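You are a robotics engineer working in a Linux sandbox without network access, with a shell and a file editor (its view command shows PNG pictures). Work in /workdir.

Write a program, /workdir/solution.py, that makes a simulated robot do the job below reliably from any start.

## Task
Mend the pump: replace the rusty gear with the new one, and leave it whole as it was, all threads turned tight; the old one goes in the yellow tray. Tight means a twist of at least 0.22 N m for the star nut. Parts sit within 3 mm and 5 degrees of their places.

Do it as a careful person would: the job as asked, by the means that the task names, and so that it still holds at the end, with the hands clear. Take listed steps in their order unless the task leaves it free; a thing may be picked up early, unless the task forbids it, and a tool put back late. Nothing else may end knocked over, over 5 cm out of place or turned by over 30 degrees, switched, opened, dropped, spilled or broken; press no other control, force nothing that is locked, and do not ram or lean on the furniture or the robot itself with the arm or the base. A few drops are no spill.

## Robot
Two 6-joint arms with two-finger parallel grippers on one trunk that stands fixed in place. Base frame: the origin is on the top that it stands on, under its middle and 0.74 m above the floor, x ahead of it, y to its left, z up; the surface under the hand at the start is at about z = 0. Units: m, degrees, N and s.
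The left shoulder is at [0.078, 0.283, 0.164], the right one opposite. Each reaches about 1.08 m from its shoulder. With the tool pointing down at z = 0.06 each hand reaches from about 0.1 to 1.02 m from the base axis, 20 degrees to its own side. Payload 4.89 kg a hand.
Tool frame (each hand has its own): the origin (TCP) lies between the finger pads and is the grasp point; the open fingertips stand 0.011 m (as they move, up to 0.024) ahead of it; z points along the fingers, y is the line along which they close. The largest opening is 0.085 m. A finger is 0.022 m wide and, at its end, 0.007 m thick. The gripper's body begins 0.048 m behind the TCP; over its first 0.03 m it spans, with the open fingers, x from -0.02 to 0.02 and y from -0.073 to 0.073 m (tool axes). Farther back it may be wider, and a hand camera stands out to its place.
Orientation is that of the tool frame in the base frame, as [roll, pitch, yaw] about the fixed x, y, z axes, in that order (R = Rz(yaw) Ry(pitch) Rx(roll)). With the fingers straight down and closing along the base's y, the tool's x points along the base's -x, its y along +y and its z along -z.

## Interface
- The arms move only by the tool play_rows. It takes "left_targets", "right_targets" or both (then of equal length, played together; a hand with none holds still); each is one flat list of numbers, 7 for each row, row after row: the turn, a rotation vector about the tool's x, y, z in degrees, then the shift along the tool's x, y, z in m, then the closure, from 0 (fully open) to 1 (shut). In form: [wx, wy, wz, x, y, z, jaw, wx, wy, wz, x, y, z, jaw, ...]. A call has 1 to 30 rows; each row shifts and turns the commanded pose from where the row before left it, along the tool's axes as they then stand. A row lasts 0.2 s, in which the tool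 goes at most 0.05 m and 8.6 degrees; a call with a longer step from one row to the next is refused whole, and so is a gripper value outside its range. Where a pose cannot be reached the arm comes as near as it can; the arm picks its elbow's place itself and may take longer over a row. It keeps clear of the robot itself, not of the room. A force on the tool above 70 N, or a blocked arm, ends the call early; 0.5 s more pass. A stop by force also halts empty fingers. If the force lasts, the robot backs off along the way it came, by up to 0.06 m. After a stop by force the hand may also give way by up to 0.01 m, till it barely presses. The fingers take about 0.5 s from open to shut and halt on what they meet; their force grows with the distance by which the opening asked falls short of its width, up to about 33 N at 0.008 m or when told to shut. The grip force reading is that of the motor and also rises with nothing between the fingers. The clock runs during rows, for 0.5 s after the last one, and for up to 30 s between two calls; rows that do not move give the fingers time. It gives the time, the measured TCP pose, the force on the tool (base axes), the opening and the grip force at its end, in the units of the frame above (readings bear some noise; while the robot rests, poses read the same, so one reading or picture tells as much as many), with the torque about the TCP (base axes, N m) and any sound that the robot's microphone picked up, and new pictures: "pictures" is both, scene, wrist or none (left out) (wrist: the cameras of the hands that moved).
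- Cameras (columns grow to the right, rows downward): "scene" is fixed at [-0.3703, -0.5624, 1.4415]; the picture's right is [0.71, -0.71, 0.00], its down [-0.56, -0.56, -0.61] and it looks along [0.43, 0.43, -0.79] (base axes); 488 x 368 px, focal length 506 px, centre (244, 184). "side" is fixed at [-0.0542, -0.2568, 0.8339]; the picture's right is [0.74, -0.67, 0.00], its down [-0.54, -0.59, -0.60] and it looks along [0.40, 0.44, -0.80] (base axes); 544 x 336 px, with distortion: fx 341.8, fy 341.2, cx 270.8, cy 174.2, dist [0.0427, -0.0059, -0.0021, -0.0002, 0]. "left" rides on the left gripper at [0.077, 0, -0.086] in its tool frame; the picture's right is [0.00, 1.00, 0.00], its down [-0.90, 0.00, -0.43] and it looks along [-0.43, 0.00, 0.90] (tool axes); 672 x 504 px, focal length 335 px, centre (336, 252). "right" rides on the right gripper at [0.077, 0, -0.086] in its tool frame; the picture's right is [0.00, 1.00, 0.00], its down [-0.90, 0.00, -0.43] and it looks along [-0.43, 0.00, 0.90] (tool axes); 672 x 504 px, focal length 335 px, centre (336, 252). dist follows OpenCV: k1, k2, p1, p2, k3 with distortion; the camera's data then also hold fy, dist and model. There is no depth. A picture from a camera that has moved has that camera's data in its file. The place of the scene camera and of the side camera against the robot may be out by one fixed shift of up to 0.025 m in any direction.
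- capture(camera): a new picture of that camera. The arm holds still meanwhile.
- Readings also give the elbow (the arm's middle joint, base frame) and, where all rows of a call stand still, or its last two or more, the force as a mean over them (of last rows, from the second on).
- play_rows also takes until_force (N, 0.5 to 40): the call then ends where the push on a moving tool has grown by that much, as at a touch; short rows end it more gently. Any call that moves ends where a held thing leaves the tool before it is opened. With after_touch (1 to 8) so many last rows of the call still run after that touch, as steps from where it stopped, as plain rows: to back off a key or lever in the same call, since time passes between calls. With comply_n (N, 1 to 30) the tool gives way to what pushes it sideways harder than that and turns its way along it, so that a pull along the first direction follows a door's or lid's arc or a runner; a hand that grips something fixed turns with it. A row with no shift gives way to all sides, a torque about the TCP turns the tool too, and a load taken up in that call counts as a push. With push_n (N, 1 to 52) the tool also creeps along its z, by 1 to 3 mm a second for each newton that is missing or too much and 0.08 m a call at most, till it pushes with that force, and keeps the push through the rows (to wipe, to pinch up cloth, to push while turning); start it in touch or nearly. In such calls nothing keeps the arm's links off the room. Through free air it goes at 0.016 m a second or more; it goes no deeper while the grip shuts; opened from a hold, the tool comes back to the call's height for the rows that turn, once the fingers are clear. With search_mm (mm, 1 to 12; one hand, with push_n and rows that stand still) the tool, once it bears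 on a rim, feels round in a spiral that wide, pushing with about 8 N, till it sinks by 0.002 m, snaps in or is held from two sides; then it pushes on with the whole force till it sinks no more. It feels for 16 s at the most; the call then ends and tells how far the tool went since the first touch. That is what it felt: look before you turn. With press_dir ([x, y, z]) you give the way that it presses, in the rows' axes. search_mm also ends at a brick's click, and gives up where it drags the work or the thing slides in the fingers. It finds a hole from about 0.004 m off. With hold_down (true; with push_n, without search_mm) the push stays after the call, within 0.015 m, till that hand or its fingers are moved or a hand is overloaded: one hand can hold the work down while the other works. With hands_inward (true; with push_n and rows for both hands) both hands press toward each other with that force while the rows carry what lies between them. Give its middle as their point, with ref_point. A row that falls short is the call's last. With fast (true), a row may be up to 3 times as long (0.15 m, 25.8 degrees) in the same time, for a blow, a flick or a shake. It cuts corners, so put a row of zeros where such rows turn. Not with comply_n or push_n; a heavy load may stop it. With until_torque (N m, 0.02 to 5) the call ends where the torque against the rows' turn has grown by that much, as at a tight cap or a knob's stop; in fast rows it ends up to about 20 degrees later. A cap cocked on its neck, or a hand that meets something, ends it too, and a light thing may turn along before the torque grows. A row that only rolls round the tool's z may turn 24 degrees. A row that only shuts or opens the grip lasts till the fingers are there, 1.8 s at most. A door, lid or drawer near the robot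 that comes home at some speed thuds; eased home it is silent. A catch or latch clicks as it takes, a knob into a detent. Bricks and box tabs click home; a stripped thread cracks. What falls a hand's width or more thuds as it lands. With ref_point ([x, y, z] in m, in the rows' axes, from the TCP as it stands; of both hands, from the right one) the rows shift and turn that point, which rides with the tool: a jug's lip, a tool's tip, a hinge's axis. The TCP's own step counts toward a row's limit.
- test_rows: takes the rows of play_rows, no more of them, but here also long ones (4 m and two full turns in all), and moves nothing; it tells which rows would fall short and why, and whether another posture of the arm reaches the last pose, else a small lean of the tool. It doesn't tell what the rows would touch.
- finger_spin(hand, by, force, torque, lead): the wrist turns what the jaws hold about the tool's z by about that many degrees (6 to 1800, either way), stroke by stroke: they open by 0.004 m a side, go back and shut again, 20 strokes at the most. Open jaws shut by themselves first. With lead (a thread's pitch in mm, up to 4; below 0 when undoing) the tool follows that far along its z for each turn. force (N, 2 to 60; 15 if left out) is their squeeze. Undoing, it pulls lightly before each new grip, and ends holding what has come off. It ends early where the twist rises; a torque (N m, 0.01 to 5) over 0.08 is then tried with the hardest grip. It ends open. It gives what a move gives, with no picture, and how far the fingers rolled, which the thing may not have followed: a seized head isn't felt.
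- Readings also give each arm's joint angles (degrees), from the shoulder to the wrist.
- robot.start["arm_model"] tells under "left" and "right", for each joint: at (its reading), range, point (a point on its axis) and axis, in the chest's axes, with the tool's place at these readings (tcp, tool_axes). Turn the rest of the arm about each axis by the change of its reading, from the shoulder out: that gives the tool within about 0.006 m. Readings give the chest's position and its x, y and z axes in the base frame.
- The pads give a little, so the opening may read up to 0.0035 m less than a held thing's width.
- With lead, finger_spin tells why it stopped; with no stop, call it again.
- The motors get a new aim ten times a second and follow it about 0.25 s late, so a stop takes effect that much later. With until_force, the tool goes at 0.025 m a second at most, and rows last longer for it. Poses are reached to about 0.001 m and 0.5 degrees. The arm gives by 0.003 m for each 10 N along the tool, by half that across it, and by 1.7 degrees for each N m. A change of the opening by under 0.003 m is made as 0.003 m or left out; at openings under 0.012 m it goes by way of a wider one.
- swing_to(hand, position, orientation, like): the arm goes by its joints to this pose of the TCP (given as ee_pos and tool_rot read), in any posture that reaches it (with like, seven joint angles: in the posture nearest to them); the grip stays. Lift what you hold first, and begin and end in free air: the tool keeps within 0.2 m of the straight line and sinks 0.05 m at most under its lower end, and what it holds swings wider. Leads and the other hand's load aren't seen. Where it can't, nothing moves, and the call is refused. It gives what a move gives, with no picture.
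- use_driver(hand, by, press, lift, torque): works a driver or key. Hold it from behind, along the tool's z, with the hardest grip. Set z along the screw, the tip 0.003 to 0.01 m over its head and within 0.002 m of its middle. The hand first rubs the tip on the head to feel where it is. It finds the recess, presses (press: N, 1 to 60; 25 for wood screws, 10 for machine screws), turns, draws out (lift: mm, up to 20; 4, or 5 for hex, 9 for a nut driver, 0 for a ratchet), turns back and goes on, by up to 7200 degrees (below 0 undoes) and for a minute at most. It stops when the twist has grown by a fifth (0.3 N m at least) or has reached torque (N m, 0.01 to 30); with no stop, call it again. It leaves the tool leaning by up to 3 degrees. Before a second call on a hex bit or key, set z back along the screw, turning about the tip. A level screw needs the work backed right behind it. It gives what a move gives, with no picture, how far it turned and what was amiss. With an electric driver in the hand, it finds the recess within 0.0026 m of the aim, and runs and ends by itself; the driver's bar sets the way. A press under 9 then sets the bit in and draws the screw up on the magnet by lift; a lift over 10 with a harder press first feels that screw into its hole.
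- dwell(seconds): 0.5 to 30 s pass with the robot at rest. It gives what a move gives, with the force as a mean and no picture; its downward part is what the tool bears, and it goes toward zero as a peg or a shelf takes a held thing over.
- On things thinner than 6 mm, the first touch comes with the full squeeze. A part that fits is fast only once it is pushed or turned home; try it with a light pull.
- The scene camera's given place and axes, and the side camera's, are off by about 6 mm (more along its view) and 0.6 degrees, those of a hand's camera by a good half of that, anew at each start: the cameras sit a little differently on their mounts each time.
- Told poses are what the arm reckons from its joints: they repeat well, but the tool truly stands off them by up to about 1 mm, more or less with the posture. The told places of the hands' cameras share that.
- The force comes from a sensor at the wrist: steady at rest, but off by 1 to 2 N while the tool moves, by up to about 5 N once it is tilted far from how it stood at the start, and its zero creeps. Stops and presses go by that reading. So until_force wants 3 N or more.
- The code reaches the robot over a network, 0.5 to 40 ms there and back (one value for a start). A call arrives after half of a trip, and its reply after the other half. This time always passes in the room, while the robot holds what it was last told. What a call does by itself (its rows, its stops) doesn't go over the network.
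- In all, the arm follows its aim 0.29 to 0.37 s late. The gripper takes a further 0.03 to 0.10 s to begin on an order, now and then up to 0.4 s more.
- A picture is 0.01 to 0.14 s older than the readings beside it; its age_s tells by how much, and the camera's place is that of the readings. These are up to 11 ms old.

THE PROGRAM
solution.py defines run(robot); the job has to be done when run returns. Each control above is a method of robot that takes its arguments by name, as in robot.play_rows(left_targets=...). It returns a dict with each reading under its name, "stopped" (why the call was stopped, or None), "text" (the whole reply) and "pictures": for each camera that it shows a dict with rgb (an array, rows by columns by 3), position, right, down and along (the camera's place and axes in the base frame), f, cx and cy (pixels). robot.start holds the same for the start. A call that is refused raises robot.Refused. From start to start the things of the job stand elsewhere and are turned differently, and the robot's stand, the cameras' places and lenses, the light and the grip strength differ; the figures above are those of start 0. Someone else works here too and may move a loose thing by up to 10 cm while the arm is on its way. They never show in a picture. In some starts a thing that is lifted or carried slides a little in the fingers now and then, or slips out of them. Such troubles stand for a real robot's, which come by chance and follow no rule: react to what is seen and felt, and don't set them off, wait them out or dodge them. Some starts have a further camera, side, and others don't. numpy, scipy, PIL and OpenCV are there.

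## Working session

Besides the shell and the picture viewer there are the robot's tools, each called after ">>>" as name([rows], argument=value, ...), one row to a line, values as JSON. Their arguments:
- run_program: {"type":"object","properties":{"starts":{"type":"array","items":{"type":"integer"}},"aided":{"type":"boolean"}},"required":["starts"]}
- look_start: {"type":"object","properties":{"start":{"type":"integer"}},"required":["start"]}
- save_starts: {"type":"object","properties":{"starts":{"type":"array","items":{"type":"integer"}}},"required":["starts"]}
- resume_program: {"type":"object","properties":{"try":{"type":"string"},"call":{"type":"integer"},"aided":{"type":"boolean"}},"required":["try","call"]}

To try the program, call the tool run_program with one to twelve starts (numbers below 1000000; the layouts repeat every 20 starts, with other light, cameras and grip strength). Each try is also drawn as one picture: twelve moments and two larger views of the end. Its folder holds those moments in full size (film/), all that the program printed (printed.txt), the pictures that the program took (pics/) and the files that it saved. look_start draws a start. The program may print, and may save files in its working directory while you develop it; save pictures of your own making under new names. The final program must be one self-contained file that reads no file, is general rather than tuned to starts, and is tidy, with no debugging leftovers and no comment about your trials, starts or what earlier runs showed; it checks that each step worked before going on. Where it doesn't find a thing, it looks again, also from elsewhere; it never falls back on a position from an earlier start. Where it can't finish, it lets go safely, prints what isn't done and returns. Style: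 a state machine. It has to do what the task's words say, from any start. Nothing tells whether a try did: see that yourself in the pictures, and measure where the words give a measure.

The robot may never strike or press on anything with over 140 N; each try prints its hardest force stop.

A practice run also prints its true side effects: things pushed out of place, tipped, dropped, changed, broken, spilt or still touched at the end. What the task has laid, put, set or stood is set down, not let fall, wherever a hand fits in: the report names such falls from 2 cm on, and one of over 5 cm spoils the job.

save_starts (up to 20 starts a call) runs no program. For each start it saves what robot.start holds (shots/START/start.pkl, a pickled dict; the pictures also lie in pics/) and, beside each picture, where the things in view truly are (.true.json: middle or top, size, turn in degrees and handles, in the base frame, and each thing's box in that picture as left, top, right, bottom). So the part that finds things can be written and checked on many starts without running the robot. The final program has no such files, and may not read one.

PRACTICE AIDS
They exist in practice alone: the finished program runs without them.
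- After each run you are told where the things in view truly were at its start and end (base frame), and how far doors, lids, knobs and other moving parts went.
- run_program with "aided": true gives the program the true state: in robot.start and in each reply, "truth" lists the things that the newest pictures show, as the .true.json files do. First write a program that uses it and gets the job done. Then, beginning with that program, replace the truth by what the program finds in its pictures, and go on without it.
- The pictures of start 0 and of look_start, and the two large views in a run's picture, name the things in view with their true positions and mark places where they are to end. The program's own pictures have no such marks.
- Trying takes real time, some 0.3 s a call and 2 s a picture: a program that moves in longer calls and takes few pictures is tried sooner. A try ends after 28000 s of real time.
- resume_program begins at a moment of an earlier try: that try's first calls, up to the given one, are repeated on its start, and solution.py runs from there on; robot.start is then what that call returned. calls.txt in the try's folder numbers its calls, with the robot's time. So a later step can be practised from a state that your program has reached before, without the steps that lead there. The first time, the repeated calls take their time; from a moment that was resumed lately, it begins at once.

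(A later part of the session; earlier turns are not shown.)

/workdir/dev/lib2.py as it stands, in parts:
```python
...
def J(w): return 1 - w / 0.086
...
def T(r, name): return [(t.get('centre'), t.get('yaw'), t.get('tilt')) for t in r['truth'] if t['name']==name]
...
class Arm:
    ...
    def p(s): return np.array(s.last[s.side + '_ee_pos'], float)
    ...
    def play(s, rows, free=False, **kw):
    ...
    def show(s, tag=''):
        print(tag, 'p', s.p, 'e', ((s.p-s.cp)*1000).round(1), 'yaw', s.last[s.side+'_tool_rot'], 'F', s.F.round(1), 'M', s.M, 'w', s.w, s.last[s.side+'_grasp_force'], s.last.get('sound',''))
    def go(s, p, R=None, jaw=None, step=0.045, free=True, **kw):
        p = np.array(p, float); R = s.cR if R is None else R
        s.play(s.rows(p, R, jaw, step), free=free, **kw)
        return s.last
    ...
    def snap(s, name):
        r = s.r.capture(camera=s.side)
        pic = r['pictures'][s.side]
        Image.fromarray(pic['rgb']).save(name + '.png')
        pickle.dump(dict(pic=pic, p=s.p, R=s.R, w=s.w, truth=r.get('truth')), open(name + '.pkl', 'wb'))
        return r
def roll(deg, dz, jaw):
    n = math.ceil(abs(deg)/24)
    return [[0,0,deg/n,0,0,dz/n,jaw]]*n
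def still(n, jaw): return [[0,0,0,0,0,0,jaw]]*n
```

```bash
cd /workdir; ls; ls dev runs; cat dev/lib2.py; cat dev/meas.py
```

```text
dev
pics
runs
shots
solution.py
start0
v
dev:
cal0.npy
lib0.py
lib1.py
lib2.py
m1.py
m2.py
m3.py
meas.py
mont.py

runs:
002_start0
003_start0
004_start0
005_start0
006_start0
007_start0
008_start0
009_start0
import numpy as np, math, pickle, time
from scipy.spatial.transform import Rotation as Rot
from PIL import Image
np.set_printoptions(precision=4, suppress=True, linewidth=160)
def rpy(a): return Rot.from_euler('xyz', a, degrees=True).as_matrix()
def down(yaw, tilt=0.0):
    return Rot.from_euler('z', yaw, degrees=True).as_matrix() @ rpy([180, 0, 180]) @ Rot.from_euler('y', tilt, degrees=True).as_matrix()
def J(w): return 1 - w / 0.086
def tip(w): return float(np.interp(w, [0, 0.017, 0.038, 0.06, 0.0853], [0.0239, 0.024, 0.0225, 0.0186, 0.0105]))
def T(r, name): return [(t.get('centre'), t.get('yaw'), t.get('tilt')) for t in r['truth'] if t['name']==name]
def skew(v): return np.array([[0,-v[2],v[1]],[v[2],0,-v[0]],[-v[1],v[0],0]])
NOISE=np.diag([0.00035**2]*3+[0.0025**2]*3)
class Arm:
    def __init__(s, robot, side):
        s.r, s.side = robot, side
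        s.last = robot.start
        s.jaw = J(s.w) if s.last[side+'_grasp_force']<5 else 1
        s.jaw=min(max(s.jaw,0),1)
        s.sync()
    def sync(s): s.cp, s.cR, s.P = s.p, s.R, NOISE.copy()
    @property
    def p(s): return np.array(s.last[s.side + '_ee_pos'], float)
    @property
    def R(s): return rpy(s.last[s.side + '_tool_rot'])
    @property
    def F(s): return np.array(s.last.get(s.side + '_mean force', s.last[s.side + '_wrist_force']), float)
    @property
    def M(s): return np.array(s.last[s.side + '_moment'], float)
    @property
    def w(s): return s.last[s.side + '_gripper_width']
    def rows(s, p, R, jaw=None, step=0.045, turn=8.0):
        p0, R0 = s.cp, s.cR
        jaw = s.jaw if jaw is None else jaw
        w = Rot.from_matrix(R0.T @ R).as_rotvec(degrees=True)
        n = max(1, math.ceil(np.linalg.norm(p - p0) / step), math.ceil(np.linalg.norm(w) / turn))
        out = []; Rk = R0
        for k in range(n):
            out.append([*(w / n), *(Rk.T @ (p - p0) / n), jaw])
            Rk = Rk @ Rot.from_rotvec(w / n, degrees=True).as_matrix()
        return out
    def play(s, rows, free=False, **kw):
        for i in range(0, len(rows), 30):
            s.last = s.r.play_rows(**{s.side + '_targets': [float(v) for r in rows[i:i + 30] for v in r]}, **kw)
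            p0=s.cp
            for r in rows[i:i+30]:
                s.cp = s.cp + s.cR @ np.array(r[3:6]); s.cR = s.cR @ Rot.from_rotvec(r[:3], degrees=True).as_matrix()
            A=np.eye(6); A[:3,3:]=-skew(s.cp-p0); s.P=A@s.P@A.T+0.02*NOISE
            st=s.last['stopped']
            if st:
                if 'as was asked' not in st: print('  stopped:', st[:250])
                if "row's line" in st and 'until_torque' not in kw:
                    u=(s.cp-p0)/np.linalg.norm(s.cp-p0); s.cp=p0+u*(u@(s.p-p0))
                else: s.sync()
                break
            if 'push_n' in kw: s.sync()
            if free:
                e=np.r_[s.p-s.cp, Rot.from_matrix(s.R@s.cR.T).as_rotvec()]
                if np.linalg.norm(e[:3])>0.0016: print('  big innovation',e[:3]*1e3); s.P=s.P+10*NOISE
                K=s.P@np.linalg.inv(s.P+NOISE); d=K@e; s.P=s.P-K@s.P
                s.cp=s.cp+d[:3]; s.cR=Rot.from_rotvec(d[3:]).as_matrix()@s.cR
        s.jaw = rows[-1][6]
        return s.last
    def show(s, tag=''):
        print(tag, 'p', s.p, 'e', ((s.p-s.cp)*1000).round(1), 'yaw', s.last[s.side+'_tool_rot'], 'F', s.F.round(1), 'M', s.M, 'w', s.w, s.last[s.side+'_grasp_force'], s.last.get('sound',''))
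    def go(s, p, R=None, jaw=None, step=0.045, free=True, **kw):
        p = np.array(p, float); R = s.cR if R is None else R
        s.play(s.rows(p, R, jaw, step), free=free, **kw)
        return s.last
    def grip(s, jaw):
        s.play([[0,0,0,0,0,0,jaw]])
    def snap(s, name):
        r = s.r.capture(camera=s.side)
        pic = r['pictures'][s.side]
        Image.fromarray(pic['rgb']).save(name + '.png')
        pickle.dump(dict(pic=pic, p=s.p, R=s.R, w=s.w, truth=r.get('truth')), open(name + '.pkl', 'wb'))
        return r
def roll(deg, dz, jaw):
    n = math.ceil(abs(deg)/24)
    return [[0,0,deg/n,0,0,dz/n,jaw]]*n
def still(n, jaw): return [[0,0,0,0,0,0,jaw]]*n
import numpy as np, cv2, pickle, glob, sys
from scipy.spatial.transform import Rotation as Rot
from scipy.optimize import least_squares
np.set_printoptions(precision=3, suppress=True, linewidth=160)
def se3(R=np.eye(3), p=(0,0,0)):
    T=np.eye(4); T[:3,:3]=R; T[:3,3]=p; return T
def twist(v): return se3(Rot.from_rotvec(v[3:6]).as_matrix(), v[:3])
a=np.radians(25.5)
M0=se3(np.array([[0,1,0],[-np.cos(a),0,-np.sin(a)],[-np.sin(a),0,np.cos(a)]]).T,(0.0769,0,-0.0863))
def load(f):
    d=pickle.load(open(f,'rb')); p=d['pic']
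    d['T']=se3(d['R'],d['p']); d['C']=se3(np.array([p['right'],p['down'],p['along']]).T,p['position'])
    d['img']=cv2.GaussianBlur(p['rgb'].astype(np.float32),(0,0),0.7); d['name']=f
    return d
def proj(C,P):
    q=(P-C[:3,3])@C[:3,:3]; return q[:,:2]/q[:,2:]*335.3+[335.5,251.5]
def rrect(L,W,r,z,step=0.002):
    pts=[]
    for k,(sx,sy) in enumerate([(1,1),(-1,1),(-1,-1),(1,-1)]):
        for t in np.linspace(0,np.pi/2,12): pts.append([sx*(L/2-r)+r*np.cos(t+k*np.pi/2), sy*(W/2-r)+r*np.sin(t+k*np.pi/2), z])
    return resample(np.array(pts),120)
def resample(P,n):
    Q=np.vstack([P,P[:1]]); s=np.r_[0,np.cumsum(np.linalg.norm(np.diff(Q,axis=0),axis=1))]
    t=np.linspace(0,s[-1],n,endpoint=False); return np.stack([np.interp(t,s,Q[:,i]) for i in range(3)],1)
def circ(x,y,r,z,n=24):
    t=np.linspace(0,2*np.pi,n,endpoint=False); return np.stack([x+r*np.cos(t),y+r*np.sin(t),z+0*t],1)
def edges(img,uv,nn,k):
    s=np.arange(-k-1,k+1.01,0.5); g=(uv[:,None]+s[None,:,None]*nn[:,None]).astype(np.float32)
    pr=cv2.remap(img,g[...,0],g[...,1],cv2.INTER_CUBIC)
    m=np.linalg.norm(pr[:,2:]-pr[:,:-2],axis=2); ss=s[1:-1]
    i=np.argmax((m*np.exp(-0.5*(ss/k)**2))[:,1:-1],1)+1; r=np.arange(len(i))
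    a,b,c=m[r,i-1],m[r,i],m[r,i+1]; ok=(b>=a)&(b>=c)&(b>5)
    off=np.clip(0.5*(a-c)/np.minimum(a-2*b+c,-1e-6),-1,1)
    ok&=(uv[:,0]>5)&(uv[:,0]<666)&(uv[:,1]>5)&(uv[:,1]<498)
    return ss[i]+0.5*off, ok
def ortho(d,C,T,z,L,W,res):
    u,v=np.meshgrid(np.arange(-L,L,res),np.arange(W,-W,-res))
    P=np.stack([u.ravel(),v.ravel(),0*u.ravel()+z],1)@T[:3,:3].T+T[:3,3]
    g=proj(C,P).reshape(*u.shape,2).astype(np.float32)
    return cv2.remap(d['pic']['rgb'],g[...,0],g[...,1],cv2.INTER_CUBIC)
def flat(x,y,yaw,z=0): return se3(Rot.from_euler('z',yaw,degrees=True).as_matrix(),(x,y,z))
def fit(views,model,x0,sig,ks=(12,8,5,3,2,2,1.5)):
    x=np.array(x0,float)
    for k in ks:
        obs=[]
        for d in views:
            C,cs=model(x,d); uv=[proj(C,c) for c in cs]
            nn=np.vstack([np.roll(u,-1,0)-np.roll(u,1,0) for u in uv]); nn=nn[:,::-1]*[1,-1]; nn/=np.linalg.norm(nn,axis=1)[:,None]
            uv=np.vstack(uv); o,ok=edges(d['img'],uv,nn,k); obs.append((uv+o[:,None]*nn,nn,ok))
        def res(x):
            out=[]
            for d,(q,nn,ok) in zip(views,obs):
                C,cs=model(x,d); out.append(((proj(C,np.vstack(cs))-q)*nn).sum(1)[ok])
            return np.concatenate(out+[(x-x0)/sig*0.3])
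        s=least_squares(res,x,loss='cauchy',f_scale=max(0.25,k/6),x_scale=sig,max_nfev=8); x=s.x
    r=res(x); print('median res',np.median(abs(r)),len(r))
    return x
```

```bash
cd /workdir; cat dev/lib1.py | head -80; echo ------; tail -80 solution.py; cat dev/mont.py
```

```text
import numpy as np, math, pickle, time
from scipy.spatial.transform import Rotation as Rot
from PIL import Image
np.set_printoptions(precision=4, suppress=True, linewidth=160)

def rpy(a): return Rot.from_euler('xyz', a, degrees=True).as_matrix()
def down(yaw, tilt=0.0):
    return Rot.from_euler('z', yaw, degrees=True).as_matrix() @ rpy([180, 0, 180]) @ Rot.from_euler('y', tilt, degrees=True).as_matrix()
def J(w): return 1 - w / 0.086
def tip(w): return float(np.interp(w, [0, 0.017, 0.038, 0.06, 0.0853], [0.0239, 0.024, 0.0225, 0.0186, 0.0105]))
def T(r, name): return [(t.get('centre'), t.get('yaw'), t.get('tilt')) for t in r['truth'] if t['name']==name]

class Arm:
    def __init__(s, robot, side):
        s.r, s.side = robot, side
        s.last = robot.start
        s.jaw = 0.0
        s.sync()
    def sync(s): s.cp, s.cR = s.p, s.R
    @property
    def p(s): return np.array(s.last[s.side + '_ee_pos'], float)
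    @property
    def R(s): return rpy(s.last[s.side + '_tool_rot'])
    @property
    def F(s): return np.array(s.last.get(s.side + '_mean force', s.last[s.side + '_wrist_force']), float)
    @property
    def M(s): return np.array(s.last[s.side + '_moment'], float)
    @property
    def w(s): return s.last[s.side + '_gripper_width']
    def rows(s, p, R, jaw=None, step=0.045, turn=8.0):
        p0, R0 = s.cp, s.cR
        jaw = s.jaw if jaw is None else jaw
        w = Rot.from_matrix(R0.T @ R).as_rotvec(degrees=True)
        n = max(1, math.ceil(np.linalg.norm(p - p0) / step), math.ceil(np.linalg.norm(w) / turn))
        out = []; Rk = R0
        for k in range(n):
            out.append([*(w / n), *(Rk.T @ (p - p0) / n), jaw])
            Rk = Rk @ Rot.from_rotvec(w / n, degrees=True).as_matrix()
        return out
    def play(s, rows, **kw):
        for i in range(0, len(rows), 30):
            s.last = s.r.play_rows(**{s.side + '_targets': [float(v) for r in rows[i:i + 30] for v in r]}, **kw)
            for r in rows[i:i+30]:
                s.cp = s.cp + s.cR @ np.array(r[3:6]); s.cR = s.cR @ Rot.from_rotvec(r[:3], degrees=True).as_matrix()
            if s.last['stopped']:
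                ('as was asked' in s.last['stopped'] or print('  stopped:', s.last['stopped'][:150])); s.sync(); break
        s.jaw = rows[-1][6]
        return s.last
    def show(s, tag=''):
        print(tag, 'p', s.p, 'e', (s.p-s.cp)*1000, 'r', Rot.from_matrix(s.R @ s.cR.T).as_rotvec(degrees=True).round(1), 'F', s.F, 'M', s.M, 'w', s.w, s.last[s.side+'_grasp_force'], 't', s.last['clock'])
    def go(s, p, R=None, jaw=None, step=0.045, **kw):
        p = np.array(p, float); R = s.cR if R is None else R
        s.play(s.rows(p, R, jaw, step), **kw)
        if s.last['stopped']: s.show('go')
        return s.last
    def grip(s, jaw):
        s.play([[0,0,0,0,0,0,jaw]]); s.show('grip')
    def snap(s, name):
        r = s.r.capture(camera=s.side)
        pic = r['pictures'][s.side]
        Image.fromarray(pic['rgb']).save(name + '.png')
        pickle.dump(dict(pic=pic, p=s.p, R=s.R, w=s.w, truth=r.get('truth')), open(name + '.pkl', 'wb'))
        return r
    def view(s, target, dist, yaw, tilt):
        R = down(yaw, tilt)
        along = R @ np.array([-0.43, 0, 0.903])
        cam = np.array(target) - dist * along
        return cam - R @ np.array([0.077, 0, -0.086]), R
def roll(deg, dz, jaw):
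    n = math.ceil(abs(deg)/24)
    return [[0,0,deg/n,0,0,dz/n,jaw]]*n
def still(n, jaw): return [[0,0,0,0,0,0,jaw]]*n
def put(a, xy, z, yaw):
    a.go([*a.cp[:2], 0.16]); a.go([*xy, 0.16], down(yaw)); a.go([*xy, z+0.006])
    a.play([[0,0,0,0,0,0.002,1]]*10, until_force=4); a.show('down')
    a.grip(J(min(a.w+0.016,0.086))); a.go([*xy, 0.16])
------
    @property
    def p(s): return np.array(s.last[s.side + '_ee_pos'], float)
    @property
    def R(s): return rpy(s.last[s.side + '_tool_rot'])
    @property
    def F(s): return np.array(s.last.get(s.side + '_mean force', s.last[s.side + '_wrist_force']), float)
    @property
    def M(s): return np.array(s.last[s.side + '_moment'], float)
    @property
    def w(s): return s.last[s.side + '_gripper_width']
    def rows(s, p, R, jaw=None, step=0.045, turn=8.0):
        p0, R0 = s.cp, s.cR
        jaw = s.jaw if jaw is None else jaw
        w = Rot.from_matrix(R0.T @ R).as_rotvec(degrees=True)
        n = max(1, math.ceil(np.linalg.norm(p - p0) / step), math.ceil(np.linalg.norm(w) / turn))
        out = []; Rk = R0
        for k in range(n):
            out.append([*(w / n), *(Rk.T @ (p - p0) / n), jaw])
            Rk = Rk @ Rot.from_rotvec(w / n, degrees=True).as_matrix()
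        return out
    def play(s, rows, free=False, **kw):
        for i in range(0, len(rows), 30):
            s.last = s.r.play_rows(**{s.side + '_targets': [float(v) for r in rows[i:i + 30] for v in r]}, **kw)
            p0=s.cp
            for r in rows[i:i+30]:
                s.cp = s.cp + s.cR @ np.array(r[3:6]); s.cR = s.cR @ Rot.from_rotvec(r[:3], degrees=True).as_matrix()
            A=np.eye(6); A[:3,3:]=-skew(s.cp-p0); s.P=A@s.P@A.T+0.02*NOISE
            st=s.last['stopped']
            if st:
                if 'as was asked' not in st: print('  stopped:', st[:250])
                if "row's line" in st and 'until_torque' not in kw:
                    u=(s.cp-p0)/np.linalg.norm(s.cp-p0); s.cp=p0+u*(u@(s.p-p0))
                else: s.sync()
                break
            if 'push_n' in kw: s.sync()
            if free:
                e=np.r_[s.p-s.cp, Rot.from_matrix(s.R@s.cR.T).as_rotvec()]
                if np.linalg.norm(e[:3])>0.0016: print('  big innovation',e[:3]*1e3); s.P=s.P+10*NOISE
                K=s.P@np.linalg.inv(s.P+NOISE); d=K@e; s.P=s.P-K@s.P
                s.cp=s.cp+d[:3]; s.cR=Rot.from_rotvec(d[3:]).as_matrix()@s.cR
        s.jaw = rows[-1][6]
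        return s.last
    def show(s, tag=''):
        print(tag, 'p', s.p, 'e', ((s.p-s.cp)*1000).round(1), 'yaw', s.last[s.side+'_tool_rot'], 'F', s.F.round(1), 'M', s.M, 'w', s.w, s.last[s.side+'_grasp_force'], s.last.get('sound',''))
    def go(s, p, R=None, jaw=None, step=0.045, free=True, **kw):
        p = np.array(p, float); R = s.cR if R is None else R
        s.play(s.rows(p, R, jaw, step), free=free, **kw)
        return s.last
    def grip(s, jaw):
        s.play([[0,0,0,0,0,0,jaw]])
    def snap(s, name):
        r = s.r.capture(camera=s.side)
        pic = r['pictures'][s.side]
        Image.fromarray(pic['rgb']).save(name + '.png')
        pickle.dump(dict(pic=pic, p=s.p, R=s.R, w=s.w, truth=r.get('truth')), open(name + '.pkl', 'wb'))
        return r
def roll(deg, dz, jaw):
    n = math.ceil(abs(deg)/24)
    return [[0,0,deg/n,0,0,dz/n,jaw]]*n
def still(n, jaw): return [[0,0,0,0,0,0,jaw]]*n
def run(robot):
    a = Arm(robot, 'right'); o=J(0.05); xy=[0.245,0.049]
    z=a.p[2]
    a.go([*xy,z-0.0015],down(210),free=False); a.show('pressed')
    a.play(roll(180,0.000625,1)+still(2,1)); a.show('turned')
    zc=a.cp[2]
    a.go([*xy,a.p[2]+0.003],free=False); a.play(still(2,1)); a.show('pull'); print(T(a.snap('t'),'star nut'))
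    a.go([*xy,a.p[2]],free=False)
    for k in range(10):
        a.play(still(1,o)+roll(-180,0,o)+still(1,o)+still(1,1)+roll(180,0.000625,1)+still(1,1)); a.show('stroke %d'%k)
    print(T(a.snap('t'),'star nut'))
    for k in range(4):
        a.play(still(1,o)+roll(-180,0,o)+still(1,o)+still(1,1)+still(2,1)); a.show('grip')
        a.play([[0,0,8,0,0,0.00125*8/360,1]]*22+[[0,0,4,0,0,0,1]], until_torque=0.08); a.show('stroke %d'%k)
        if a.last['stopped']: break
    print(a.last['text'][-700:]); print(T(a.snap('t'),'star nut'))
    for k in range(22):
        a.play([[0,0,3,0,0,0,1]]+still(2,1)); a.show('step')
    print(T(a.snap('t'),'star nut'))
    a.play(still(1,o)); a.show('open');  print(T(a.snap('t'),'star nut'))
import sys
from PIL import Image, ImageDraw
out, cols = sys.argv[1], int(sys.argv[2]); sc = float(sys.argv[3])
ims = [Image.open(f).convert('RGB') for f in sys.argv[4:]]
ims = [i.resize((int(i.width*sc), int(i.height*sc)), Image.LANCZOS) for i in ims]
w = max(i.width for i in ims); h = max(i.height for i in ims)
M = Image.new('RGB', (w*cols, h*((len(ims)+cols-1)//cols)))
for k, im in enumerate(ims):
    ImageDraw.Draw(im).text((3,3), '/'.join(sys.argv[4+k].split('/')[-3:]).replace('pics/','').replace('runs/',''), fill=(255,255,0))
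    M.paste(im, ((k%cols)*w, (k//cols)*h))
M.save(out)
```

```bash
cd /workdir; cat runs/005_start0/printed.txt | head -60; head -40 runs/005_start0/calls.txt | cut -c1-200; cat shots/0/pics/*right*.true.json | head -60; ls runs/00*/
```

```text
go p [ 0.5589 -0.0505  0.4005] e [0.2 0.3 0.5] r [-0.  -0.1  0. ] F [ 0.2 -0.3 -0.5] M [ 0.03  0.03 -0.03] w 0.0853 0.1 t 1.2
go p [ 0.2451 -0.0307  0.3499] e [ 0.1 -0.7 -0.1] r [ 0.1 -0.   0. ] F [ 0.3  0.1 -0.1] M [0.01 0.03 0.  ] w 0.0853 0.1 t 4.3
go p [0.2447 0.0478 0.2   ] e [-0.3 -1.2 -0. ] r [-0.1  0.2 -0. ] F [-0.2 -0.3 -0.1] M [ 0.06 -0.03  0.01] w 0.0853 0.1 t 5.8
go p [0.2453 0.0487 0.1506] e [ 0.3    -0.3    -0.0429] r [-0.1  0.2 -0.1] F [ 0.1 -0.3  0.4] M [ 0.04  0.01 -0.01] w 0.0491 0.2 t 8.1
go p [0.2449 0.0479 0.1106] e [-0.1    -1.1    -0.0429] r [-0.1  0.1  0. ] F [ 0.6  0.  -0.1] M [-0.01  0.06 -0.01] w 0.0491 0.0 t 8.9
stroke 0 4.8s p [0.2449 0.049  0.1111] e [-0.1     0.     -1.6679] r [-0.2 -0.  -0.1] F [ 0.88  1.   -4.88] M [-0.01  0.08 -0.02] w 0.0357 32.6 t 12.0
stroke 1 7.8s p [0.2452 0.0489 0.1119] e [ 0.2    -0.1    -1.4929] r [-0.   0.1 -0.1] F [ 0.81  1.2  -5.72] M [ 0.06  0.03 -0.04] w 0.0357 32.9 t 18.1
stroke 2 8.8s p [0.2451 0.049  0.1126] e [ 0.1     0.     -1.4179] r [-0.   0.1 -0.2] F [ 0.69  0.81 -5.79] M [ 0.04  0.06 -0.04] w 0.0357 32.5 t 24.3
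stroke 3 10.3s p [0.2452 0.0491 0.1131] e [ 0.2     0.1    -1.5429] r [-0.1  0.   0.1] F [ 0.63  0.98 -4.29] M [ 0.06  0.09 -0.04] w 0.0357 32.4 t 30.4
stroke 4 8.3s p [0.245  0.049  0.1141] e [ 0.      0.     -1.1679] r [ 0.   0.1 -0.1] F [ 1.02  0.36 -4.38] M [ 0.12  0.03 -0.06] w 0.0357 32.5 t 36.5
stroke 5 8.7s p [0.2453 0.0491 0.1147] e [ 0.3     0.1    -1.1929] r [-0.1  0.2 -0.1] F [ 0.24  1.02 -3.63] M [ 0.03  0.01 -0.04] w 0.0357 32.6 t 42.8
stroke 6 7.8s p [0.2454 0.0491 0.1163] e [ 0.4     0.1    -0.2179] r [-0.   0.2  0.2] F [ 2.6   3.28 -3.57] M [ 0.01  0.07 -0.05] w 0.0357 33.0 t 48.5
stroke 7 7.4s p [0.245  0.0488 0.117 ] e [ 0.     -0.2    -0.1429] r [0.1 0.3 0.1] F [ 0.5   0.34 -2.99] M [-0.05  0.04 -0.03] w 0.0357 32.3 t 54.6
stroke 8 6.6s p [0.2446 0.0489 0.1178] e [-0.4    -0.1     0.0321] r [-0.1  0.   0.4] F [-2.05  2.99 -2.57] M [ 0.05  0.02 -0.05] w 0.0357 32.4 t 60.3
stroke 9 6.4s p [0.2452 0.049  0.1186] e [0.2    0.     0.2071] r [-0.1  0.2 -0.2] F [ 0.67  0.69 -4.67] M [ 0.01  0.05 -0.03] w 0.0357 32.6 t 66.4
stroke 10 5.3s p [0.2447 0.049  0.1192] e [-0.3     0.      0.1821] r [-0.3  0.1  0.1] F [ 0.31  0.2  -2.86] M [ 0.03  0.04 -0.03] w 0.0357 32.6 t 72.3
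stroke 11 5.2s p [0.2448 0.0487 0.1203] e [-0.2    -0.3     0.6571] r [-0.1  0.2 -0.2] F [ 0.28  0.96 -2.89] M [ 0.03  0.07 -0.06] w 0.0357 32.6 t 78.0
stroke 12 5.4s p [0.2448 0.049  0.1224] e [-0.2     0.      2.1321] r [ 0.   0.1 -0.1] F [ 0.25  0.1  -0.45] M [ 0.    0.05 -0.04] w 0.0357 32.6 t 83.7
go p [0.2448 0.0487 0.152 ] e [-0.2    -0.3     1.7321] r [ 0.   0.1 -0.1] F [ 0.1  0.  -1. ] M [ 0.    0.03 -0.04] w 0.0357 32.4 t 84.5
go p [0.2447 0.049  0.1621] e [-0.3  0.   2.1] r [ 0.   0.1 -0.1] F [ 0.  -0.2 -0.9] M [ 0.03  0.01 -0.04] w 0.0357 32.8 t 85.8
go p [ 0.1395 -0.0608  0.1619] e [-0.5 -0.8  1.9] r [0.1 0.  0.1] F [ 0.9  0.2 -0.2] M [-0.02  0.14 -0.02] w 0.0357 32.7 t 89.7
go p [ 0.1393 -0.0607  0.0418] e [-0.7 -0.7  2.8] r [0.2 0.  0.1] F [ 0.7 -0.1 -0.5] M [0.02 0.1  0.  ] w 0.0357 32.3 t 91.0
  stopped: stopped in row 6 (right hand): the force on the tool changed by as much as was asked; the commanded pose now lies on the row's line, as far along as t
down p [ 0.1394 -0.0602  0.0345] e [0. 0. 0.] r [0. 0. 0.] F [ 0.  -0.1  0.2] M [ 0.03 -0.01 -0.01] w 0.0357 32.5 t 92.7
grip p [ 0.1394 -0.0602  0.0345] e [0. 0. 0.] r [0. 0. 0.] F [ 0.12 -0.1  -0.2 ] M [ 0.   -0.01 -0.01] w 0.0512 0.0 t 93.8
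go p [ 0.1399 -0.0607  0.1598] e [-0.1 -0.7 -0.2] r [ 0.1 -0.1 -0. ] F [ 0.5 -0.2 -0.8] M [ 0.03  0.09 -0.03] w 0.0512 0.2 t 95.1
go p [0.246  0.0486 0.1997] e [ 1.  -0.4 -0.3] r [-0.2  0.1  0.1] F [ 0.4 -0.5  0.1] M [ 0.08  0.05 -0.04] w 0.0512 0.1 t 97.0
go p [0.2455 0.1508 0.1991] e [ 0.5 -0.2 -0.9] r [-0.2 -0.   0.1] F [ 0.1 -0.1 -0.2] M [ 0.04  0.01 -0.02] w 0.0512 0.0 t 98.7
go p [0.2456 0.1508 0.1583] e [ 0.6    -0.2    -1.1429] r [-0.2  0.2 -0.1] F [ 0.5  0.  -0.3] M [ 0.01  0.07 -0.01] w 0.0483 0.0 t 100.9
go p [0.245  0.1506 0.1186] e [ 0.     -0.4    -0.8429] r [-0.2  0.2  0. ] F [ 0.4  0.  -0.2] M [ 0.    0.07 -0.01] w 0.0483 0.1 t 101.8
stroke 0 4.8s p [0.2448 0.1509 0.1194] e [-0.2    -0.1    -2.1679] r [ 0.  -0.1 -0.2] F [-1.4   3.32 -4.76] M [ 0.22 -0.09 -0.08] w 0.0357 32.9 t 104.9
stroke 1 7.5s p [0.2445 0.1508 0.1195] e [-0.5    -0.2    -2.0679] r [-0.1 -0.  -0.3] F [-1.55  2.65 -2.7 ] M [ 0.05 -0.02 -0.06] w 0.0357 32.2 t 111.0
stroke 2 7.9s p [0.2443 0.1506 0.1194] e [-0.7    -0.4    -2.1679] r [-0.2  0.1 -0.2] F [-3.6   0.15 -1.42] M [ 0.01 -0.03 -0.07] w 0.0357 32.7 t 117.1
  stopped: stopped in row 1 (right hand): the held thing left the tool; the commanded pose is now the measured one
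go p [0.246  0.1506 0.1504] e [0. 0. 0.] r [0. 0. 0.] F [ 0.3  0.1 -0.6] M [ 0.01  0.05 -0.04] w 0.0 24.8 t 118.0
go p [0.246  0.1505 0.1602] e [ 0.  -0.1  0.2] r [-0.1  0.   0. ] F [ 0.  -0.4 -0.4] M [ 0.07  0.   -0.02] w 0.0 24.5 t 119.3
go p [ 0.1396 -0.1298  0.1603] e [-0.4  0.2  0.3] r [ 0.4 -0.1 -0. ] F [ 0.  -0.5 -0.5] M [ 0.08  0.   -0.02] w 0.0 24.4 t 123.0
go p [ 0.1398 -0.1296  0.0401] e [-0.2  0.4  1.1] r [0.1 0.1 0. ] F [1.1 0.5 0. ] M [-0.04  0.13 -0.01] w 0.0 24.4 t 124.3
  stopped: stopped in row 10 (right hand): the force on the tool changed by as much as was asked; the commanded pose now lies on the row's line, as far along as 
down p [ 0.1398 -0.1299  0.0238] e [0. 0. 0.] r [0. 0. 0.] F [ 0.  -0.3  0.4] M [ 0.04  0.   -0.01] w 0.0 24.3 t 126.9
grip p [ 0.1397 -0.1299  0.0242] e [-0.1  0.   0.4] r [0. 0. 0.] F [ 0.26 -0.11  1.2 ] M [ 0.01  0.05 -0.01] w 0.016 0.0 t 128.0
go p [ 0.1394 -0.1299  0.1597] e [-0.6  0.1 -0.3] r [ 0.1 -0.1 -0. ] F [ 0.3 -0.2 -0.2] M [ 0.03  0.04 -0.02] w 0.016 0.1 t 129.5
go p [0.2448 0.1001 0.2001] e [-0.2  0.1  0.1] r [-0.2  0.1 -0. ] F [ 0.5 -0.3 -0.2] M [ 0.05  0.06 -0.01] w 0.0853 0.1 t 131.7
go p [0.2444 0.1318 0.1375] e [-0.6    -0.7839  0.2455] r [ 0.1 -0.3 -0.1] F [0.4 0.1 0.2] M [ 0.04  0.05 -0.05] w 0.0853 0.1 t 133.2
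go p [0.2449 0.0994 0.1501] e [-0.1 -0.6  0.1] r [-0.1  0.  -0.2] F [ 0.1  0.3 -0.4] M [-0.02  0.04 -0.03] w 0.0853 0.0 t 135.1
go p [0.2451 0.0998 0.0806] e [ 0.1    -0.2    -0.3545] r [-0.2  0.  -0.2] F [0.5 0.3 0.8] M [-0.01  0.08 -0.01] w 0.0853 0.0 t 136.5
grip p [0.245  0.0998 0.0808] e [ 0.     -0.2    -0.1545] r [ 0.  -0.  -0.2] F [ 0.32 -0.16  0.98] M [-0.28  0.23 -0.04] w 0.058 33.1 t 138.6
  stopped: stopped in row 6 (right hand): the held thing left the tool; the commanded pose is now the measured one
go p [0.2449 0.1    0.1256] e [0. 0. 0.] r [0. 0. 0.] F [-0.1 -0.6 -0.1] M [ 0.1  -0.02 -0.02] w 0.0048 0.1 t 140.7
go p [0.2447 0.0999 0.1597] e [-0.2 -0.1 -0.3] r [0. 0. 0.] F [ 0.  -0.4 -0.4] M [ 0.06  0.02 -0.03] w 0.0 22.0 t 141.9
go p [0.1649 0.02   0.16  ] e [-0.1  0.   0. ] r [ 0.2 -0.2 -0.1] F [ 0.3  0.4 -0.6] M [-0.05  0.05 -0.03] w 0.0 21.4 t 143.2
go p [0.1654 0.0201 0.0274] e [0.4 0.1 0.4] r [-0.   0.  -0.1] F [0.4 0.1 0.4] M [ 0.    0.05 -0.01] w 0.0 21.3 t 144.5
  stopped: stopped in row 5 (right hand): the force on the tool changed by as much as was asked; the commanded pose now lies on the row's line, as far along as t
down p [0.1653 0.0203 0.0237] e [0. 0. 0.] r [0. 0. 0.] F [0.  0.3 0.8] M [-0.03 -0.01 -0.01] w 0.0 21.8 t 145.9
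grip p [0.1653 0.0203 0.0241] e [0.  0.  0.4] r [0. 0. 0.] F [0.37 0.16 1.36] M [-0.04  0.09 -0.01] w 0.016 0.1 t 147.0
go p [0.1651 0.0197 0.1598] e [ 0.1 -0.3 -0.2] r [ 0.1 -0.  -0. ] F [0.1 0.  0. ] M [ 0.    0.01 -0.01] w 0.016 0.0 t 148.5
go p [0.2452 0.0998 0.1996] e [ 0.2 -0.2 -0.4] r [-0.  -0.1 -0.1] F [ 1.  -0.2  0. ] M [ 0.06  0.12 -0.02] w 0.0853 0.0 t 150.2
go p [0.245  0.1319 0.1186] e [-0.     -0.6839 -0.6545] r [-0.  0.  0.] F [0.5 0.4 0.2] M [-0.01  0.05 -0.05] w 0.0853 0.0 t 151.7
go p [0.2448 0.0999 0.1501] e [-0.2 -0.1  0.1] r [-0.1 -0.1  0. ] F [ 0.3  0.1 -0.6] M [ 0.    0.04 -0.04] w 0.0853 0.0 t 153.5
go p [0.2447 0.1    0.0708] e [-0.3     0.      0.6455] r [-0.1 -0.1  0.1] F [ 0.1 -0.1 -0.1] M [ 0.02  0.01 -0.01] w 0.0853 0.0 t 154.9
1 1.2 s play_rows
2 4.3 s play_rows
3 5.8 s play_rows
4 8.1 s play_rows
5 8.9 s play_rows
6 12.0 s play_rows
7 18.1 s play_rows
8 24.3 s play_rows
9 30.4 s play_rows
10 36.5 s play_rows
11 42.8 s play_rows
12 48.5 s play_rows
13 54.6 s play_rows
14 60.3 s play_rows
15 66.4 s play_rows
16 72.3 s play_rows
17 78.0 s play_rows
18 83.7 s play_rows
19 84.5 s play_rows
20 84.5 s capture
21 85.8 s play_rows
22 89.7 s play_rows
23 91.0 s play_rows
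24 92.7 s play_rows
25 93.8 s play_rows
26 95.1 s play_rows
27 95.1 s capture
28 97.0 s play_rows
29 97.0 s capture
30 98.7 s play_rows
31 100.9 s play_rows
32 101.8 s play_rows
33 104.9 s play_rows
34 111.0 s play_rows
35 117.1 s play_rows
36 118.0 s play_rows
37 118.0 s capture
38 119.3 s play_rows
39 123.0 s play_rows
40 124.3 s play_rows
{"time_s": 0.0, "things": [{"name": "drive gear", "centre": [0.245, 0.118, 0.063], "size": [0.041, 0.041, 0.066], "yaw": -90.0, "tilt": 0, "foot_top_z": [0.03, 0.096]}, {"name": "new gear", "centre": [0.128, 0.132, 0.02], "size": [0.041, 0.041, 0.04], "yaw": -24.0, "tilt": 0, "foot_top_z": [0.0, 0.04]}, {"name": "bearing plate", "centre": [0.245, 0.1, 0.055], "size": [0.13, 0.058, 0.01], "yaw": -90.0, "tilt": 0, "foot_top_z": [0.05, 0.06]}, {"name": "pump cover", "centre": [0.245, 0.1, 0.069], "size": [0.13, 0.058, 0.018], "yaw": -90.0, "tilt": 0, "foot_top_z": [0.06, 0.078]}, {"name": "star nut", "centre": [0.245, 0.151, 0.089], "size": [0.041, 0.036, 0.022], "yaw": -90.0, "tilt": 0, "foot_top_z": [0.078, 0.1]}, {"name": "star nut", "centre": [0.245, 0.049, 0.089], "size": [0.041, 0.036, 0.022], "yaw": -90.0, "tilt": 0, "foot_top_z": [0.078, 0.1]}, {"name": "repair tool box lid", "centre": [0.589, -0.33, 0.167], "handles": [[0.483, -0.33, 0.131]], "moves": "turns", "axis": [0.0, 1.0, 0.0], "pivot": [0.696, -0.33, 0.125], "now": -0.0, "shut_open": [0.0, 105.0], "box": [0, 87, 253, 355]}, {"name": "leaflet", "centre": [0.499, 0.195, 0.133], "size": [0.42, 0.193, 0.265], "yaw": -95.0, "tilt": 0, "foot_top_z": [0.0, 0.265], "box": [358, 0, 672, 251]}, {"name": "repair tool box", "centre": [0.59, -0.33, 0.062], "size": [0.4, 0.208, 0.123], "yaw": -90.0, "tilt": 0, "foot_top_z": [0.0, 0.123], "box": [76, 88, 269, 313]}, {"name": "worn parts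 tray", "centre": [0.272, -0.151, 0.013], "size": [0.16, 0.12, 0.025], "yaw": 163.0, "tilt": 0, "foot_top_z": [0.0, 0.025]}]}runs/002_start0/:
a0.pkl
a0.png
a1.pkl
a1.png
a2.pkl
a2.png
a3.pkl
a3.png
a4.pkl
a4.png
a5.pkl
a5.png
a6.pkl
a6.png
a7.pkl
a7.png
calls.txt
film
film.png
pics
printed.txt
solution.py

runs/003_start0/:
b0.pkl
b0.png
b1.pkl
b1.png
b2.pkl
b2.png
calls.txt
film
film.png
pics
printed.txt
solution.py

runs/004_start0/:
c0.pkl
c0.png
c1.pkl
c1.png
c2.pkl
c2.png
c3.pkl
c3.png
c4.pkl
c4.png
c5.pkl
c5.png
calls.txt
d0.pkl
d0.png
film
film.png
pics
printed.txt
solution.py

runs/005_start0/:
c0.pkl
c0.png
c1.pkl
c1.png
c2.pkl
c2.png
c3.pkl
c3.png
c4.pkl
c4.png
c5.pkl
c5.png
calls.txt
e0.pkl
e0.png
e1.pkl
e1.png
e2.pkl
e2.png
e3.pkl
e3.png
e4.pkl
e4.png
film
film.png
g0.pkl
g0.png
g1.pkl
g1.png
g2.pkl
g2.png
g3.pkl
g3.png
g4.pkl
g4.png
g5.pkl
g5.png
n0.pkl
n0.png
n1.pkl
n1.png
n2.pkl
n2.png
n3.pkl
n3.png
p0.pkl
p0.png
p1.pkl
p1.png
p2.pkl
p2.png
p3.pkl
p3.png
p4.pkl
p4.png
p5.pkl
p5.png
pics
printed.txt
s0.pkl
s0.png
solution.py

runs/006_start0/:
c0.pkl
c0.png
c1.pkl
c1.png
c2.pkl
c2.png
c3.pkl
c3.png
c4.pkl
c4.png
c5.pkl
c5.png
calls.txt
e0.pkl
e0.png
e1.pkl
e1.png
e2.pkl
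e2.png
e3.pkl
e3.png
e4.pkl
e4.png
film
film.png
g0.pkl
g0.png
g1.pkl
g1.png
g2.pkl
g2.png
g3.pkl
g3.png
g4.pkl
g4.png
g5.pkl
g5.png
n2.pkl
n2.png
n3.pkl
n3.png
p0.pkl
p0.png
p1.pkl
p1.png
p2.pkl
p2.png
p3.pkl
p3.png
p4.pkl
p4.png
p5.pkl
p5.png
pics
printed.txt
solution.py

runs/007_start0/:
calls.txt
film
film.png
h0.pkl
h0.png
h1.pkl
h1.png
h2.pkl
h2.png
h3.pkl
h3.png
i0.pkl
i0.png
i1.pkl
i1.png
i3.pkl
i3.png
j0.pkl
j0.png
j3.pkl
j3.png
pics
printed.txt
solution.py

runs/008_start0/:
c0.pkl
c0.png
c1.pkl
c1.png
c2.pkl
c2.png
c3.pkl
c3.png
calls.txt
film
film.png
i1.pkl
i1.png
i3.pkl
i3.png
j3.pkl
j3.png
n0.pkl
n0.png
n1.pkl
n1.png
n2.pkl
n2.png
n3.pkl
n3.png
n4.pkl
n4.png
p0.pkl
p0.png
p1.pkl
p1.png
p2.pkl
p2.png
p3.pkl
p3.png
pics
printed.txt
solution.py

runs/009_start0/:
calls.txt
film
film.png
pics
printed.txt
solution.py
t.pkl
t.png
```

View /workdir/runs/006_start0/e4.png

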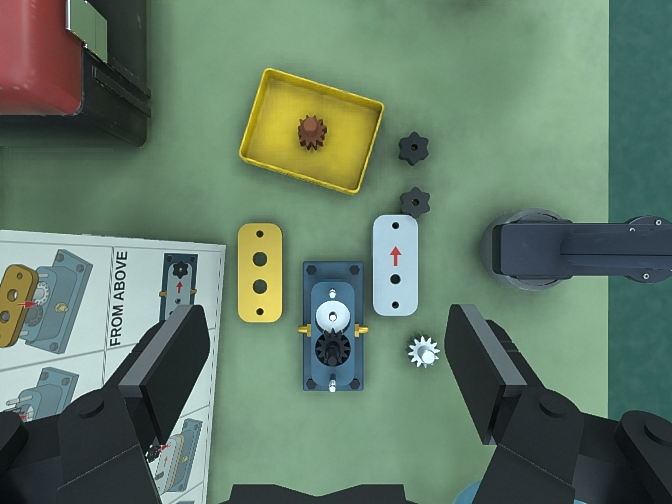

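```bash
cd /workdir; cat dev/lib2.py > solution.py; cat >> solution.py <<'EOF'
def run(robot):
    a = Arm(robot, 'right'); o=J(0.05); xy=[0.245,0.049]
    a.show('start'); print(T(a.snap('t'),'star nut'))
    a.go([*xy,0.135]); a.go([*xy,0.125])
    a.play([[0,0,0,0,0,0.002,1]]*8, until_force=4); a.show('touch'); print(T(a.snap('t'),'star nut'))
    z=a.p[2]
    a.go([*xy,z-0.0015],free=False); a.play(still(2,1)); a.show('pressed')
    yaw=np.degrees(np.arctan2(-a.cR[1,0],-a.cR[0,0])); print('yaw',yaw)
    for k in range(11):
        a.play(still(1,o)+roll(-180,0,o)+still(1,o)+still(1,1)+roll(180,0.000625,1)+still(1,1)) if (k or abs(yaw-30)<20) else a.play(roll(180,0.000625,1)+still(1,1))
        a.show('stroke %d'%k)
        if k in (0,1,2,10): print(T(a.snap('t'),'star nut'))
    for k in range(4):
        a.play(still(1,o)+roll(-180,0,o)+still(1,o)+still(1,1)+still(2,1)); a.show('grip')
        a.play([[0,0,8,0,0,0.00125*8/360,1]]*22+[[0,0,4,0,0,0,1]], until_torque=0.08); a.show('stroke %d'%k)
        if a.last['stopped']: break
    print(a.last['text'][-700:]); print(T(a.snap('t'),'star nut'))
    for k in range(22):
        a.play([[0,0,3,0,0,0,1]]+still(2,1)); a.show('step')
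    print(T(a.snap('t'),'star nut'))
    a.play(still(1,o)); a.show('open');  print(T(a.snap('t'),'star nut'))
EOF
tail -30 runs/005_start0/solution.py | head -20
```

```text
    put(a, [0.14,-0.06], 0.033, 90); a.snap('n1')
    a.go([0.245,0.049,0.2], down(90)); a.snap('s0')
    a.go([0.245,0.151,0.2], down(90))
    unscrew(a, [0.245,0.151], 0.0968+tip(0.036), 30, 180, 16, rise=False)
    a.go(a.cp+[0,0,0.03]); a.snap('n2')
    put(a, [0.14,-0.13], 0.033, 90); a.snap('n3')
    a.go([0.245,0.1,0.2], down(90), jaw=0)
    a.go(*a.view([0.245,0.1,0.078], 0.17, 90, 25.5)); a.snap('c0')
    a.go([0.245,0.1,0.15], down(90), jaw=0); a.snap('c1')
    a.go([0.245,0.1,0.062+tip(0.058)]); a.snap('c2'); a.grip(1); a.snap('c3')
    a.go(a.cp+[0,0,0.045], step=0.008); a.snap('c4')
    put(a, [0.165,0.02], 0.021, 90); a.snap('c5')
    a.go([0.245,0.1,0.2], down(90), jaw=0)
    a.go(*a.view([0.245,0.1,0.06], 0.17, 90, 25.5)); a.snap('p0')
    a.go([0.245,0.1,0.15], down(90), jaw=0); a.snap('p1')
    a.go([0.245,0.1,0.0512+tip(0.058)]); a.snap('p2'); a.grip(1); a.snap('p3')
    a.go(a.cp+[0,0,0.055], step=0.008); a.snap('p4')
    put(a, [0.34,0.03], 0.021, 90); a.snap('p5')
    a.go([0.245,0.1,0.2], down(90), jaw=0)
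    a.go(*a.view([0.245,0.1,0.05], 0.17, 90, 25.5)); a.snap('g0')
```

>>> resume_program(try="005", call=19, aided=true)

```text
refused: try: one of 002_start0, 003_start0, 004_start0, 005_start0, 006_start0, 007_start0, 008_start0, 009_start0
```

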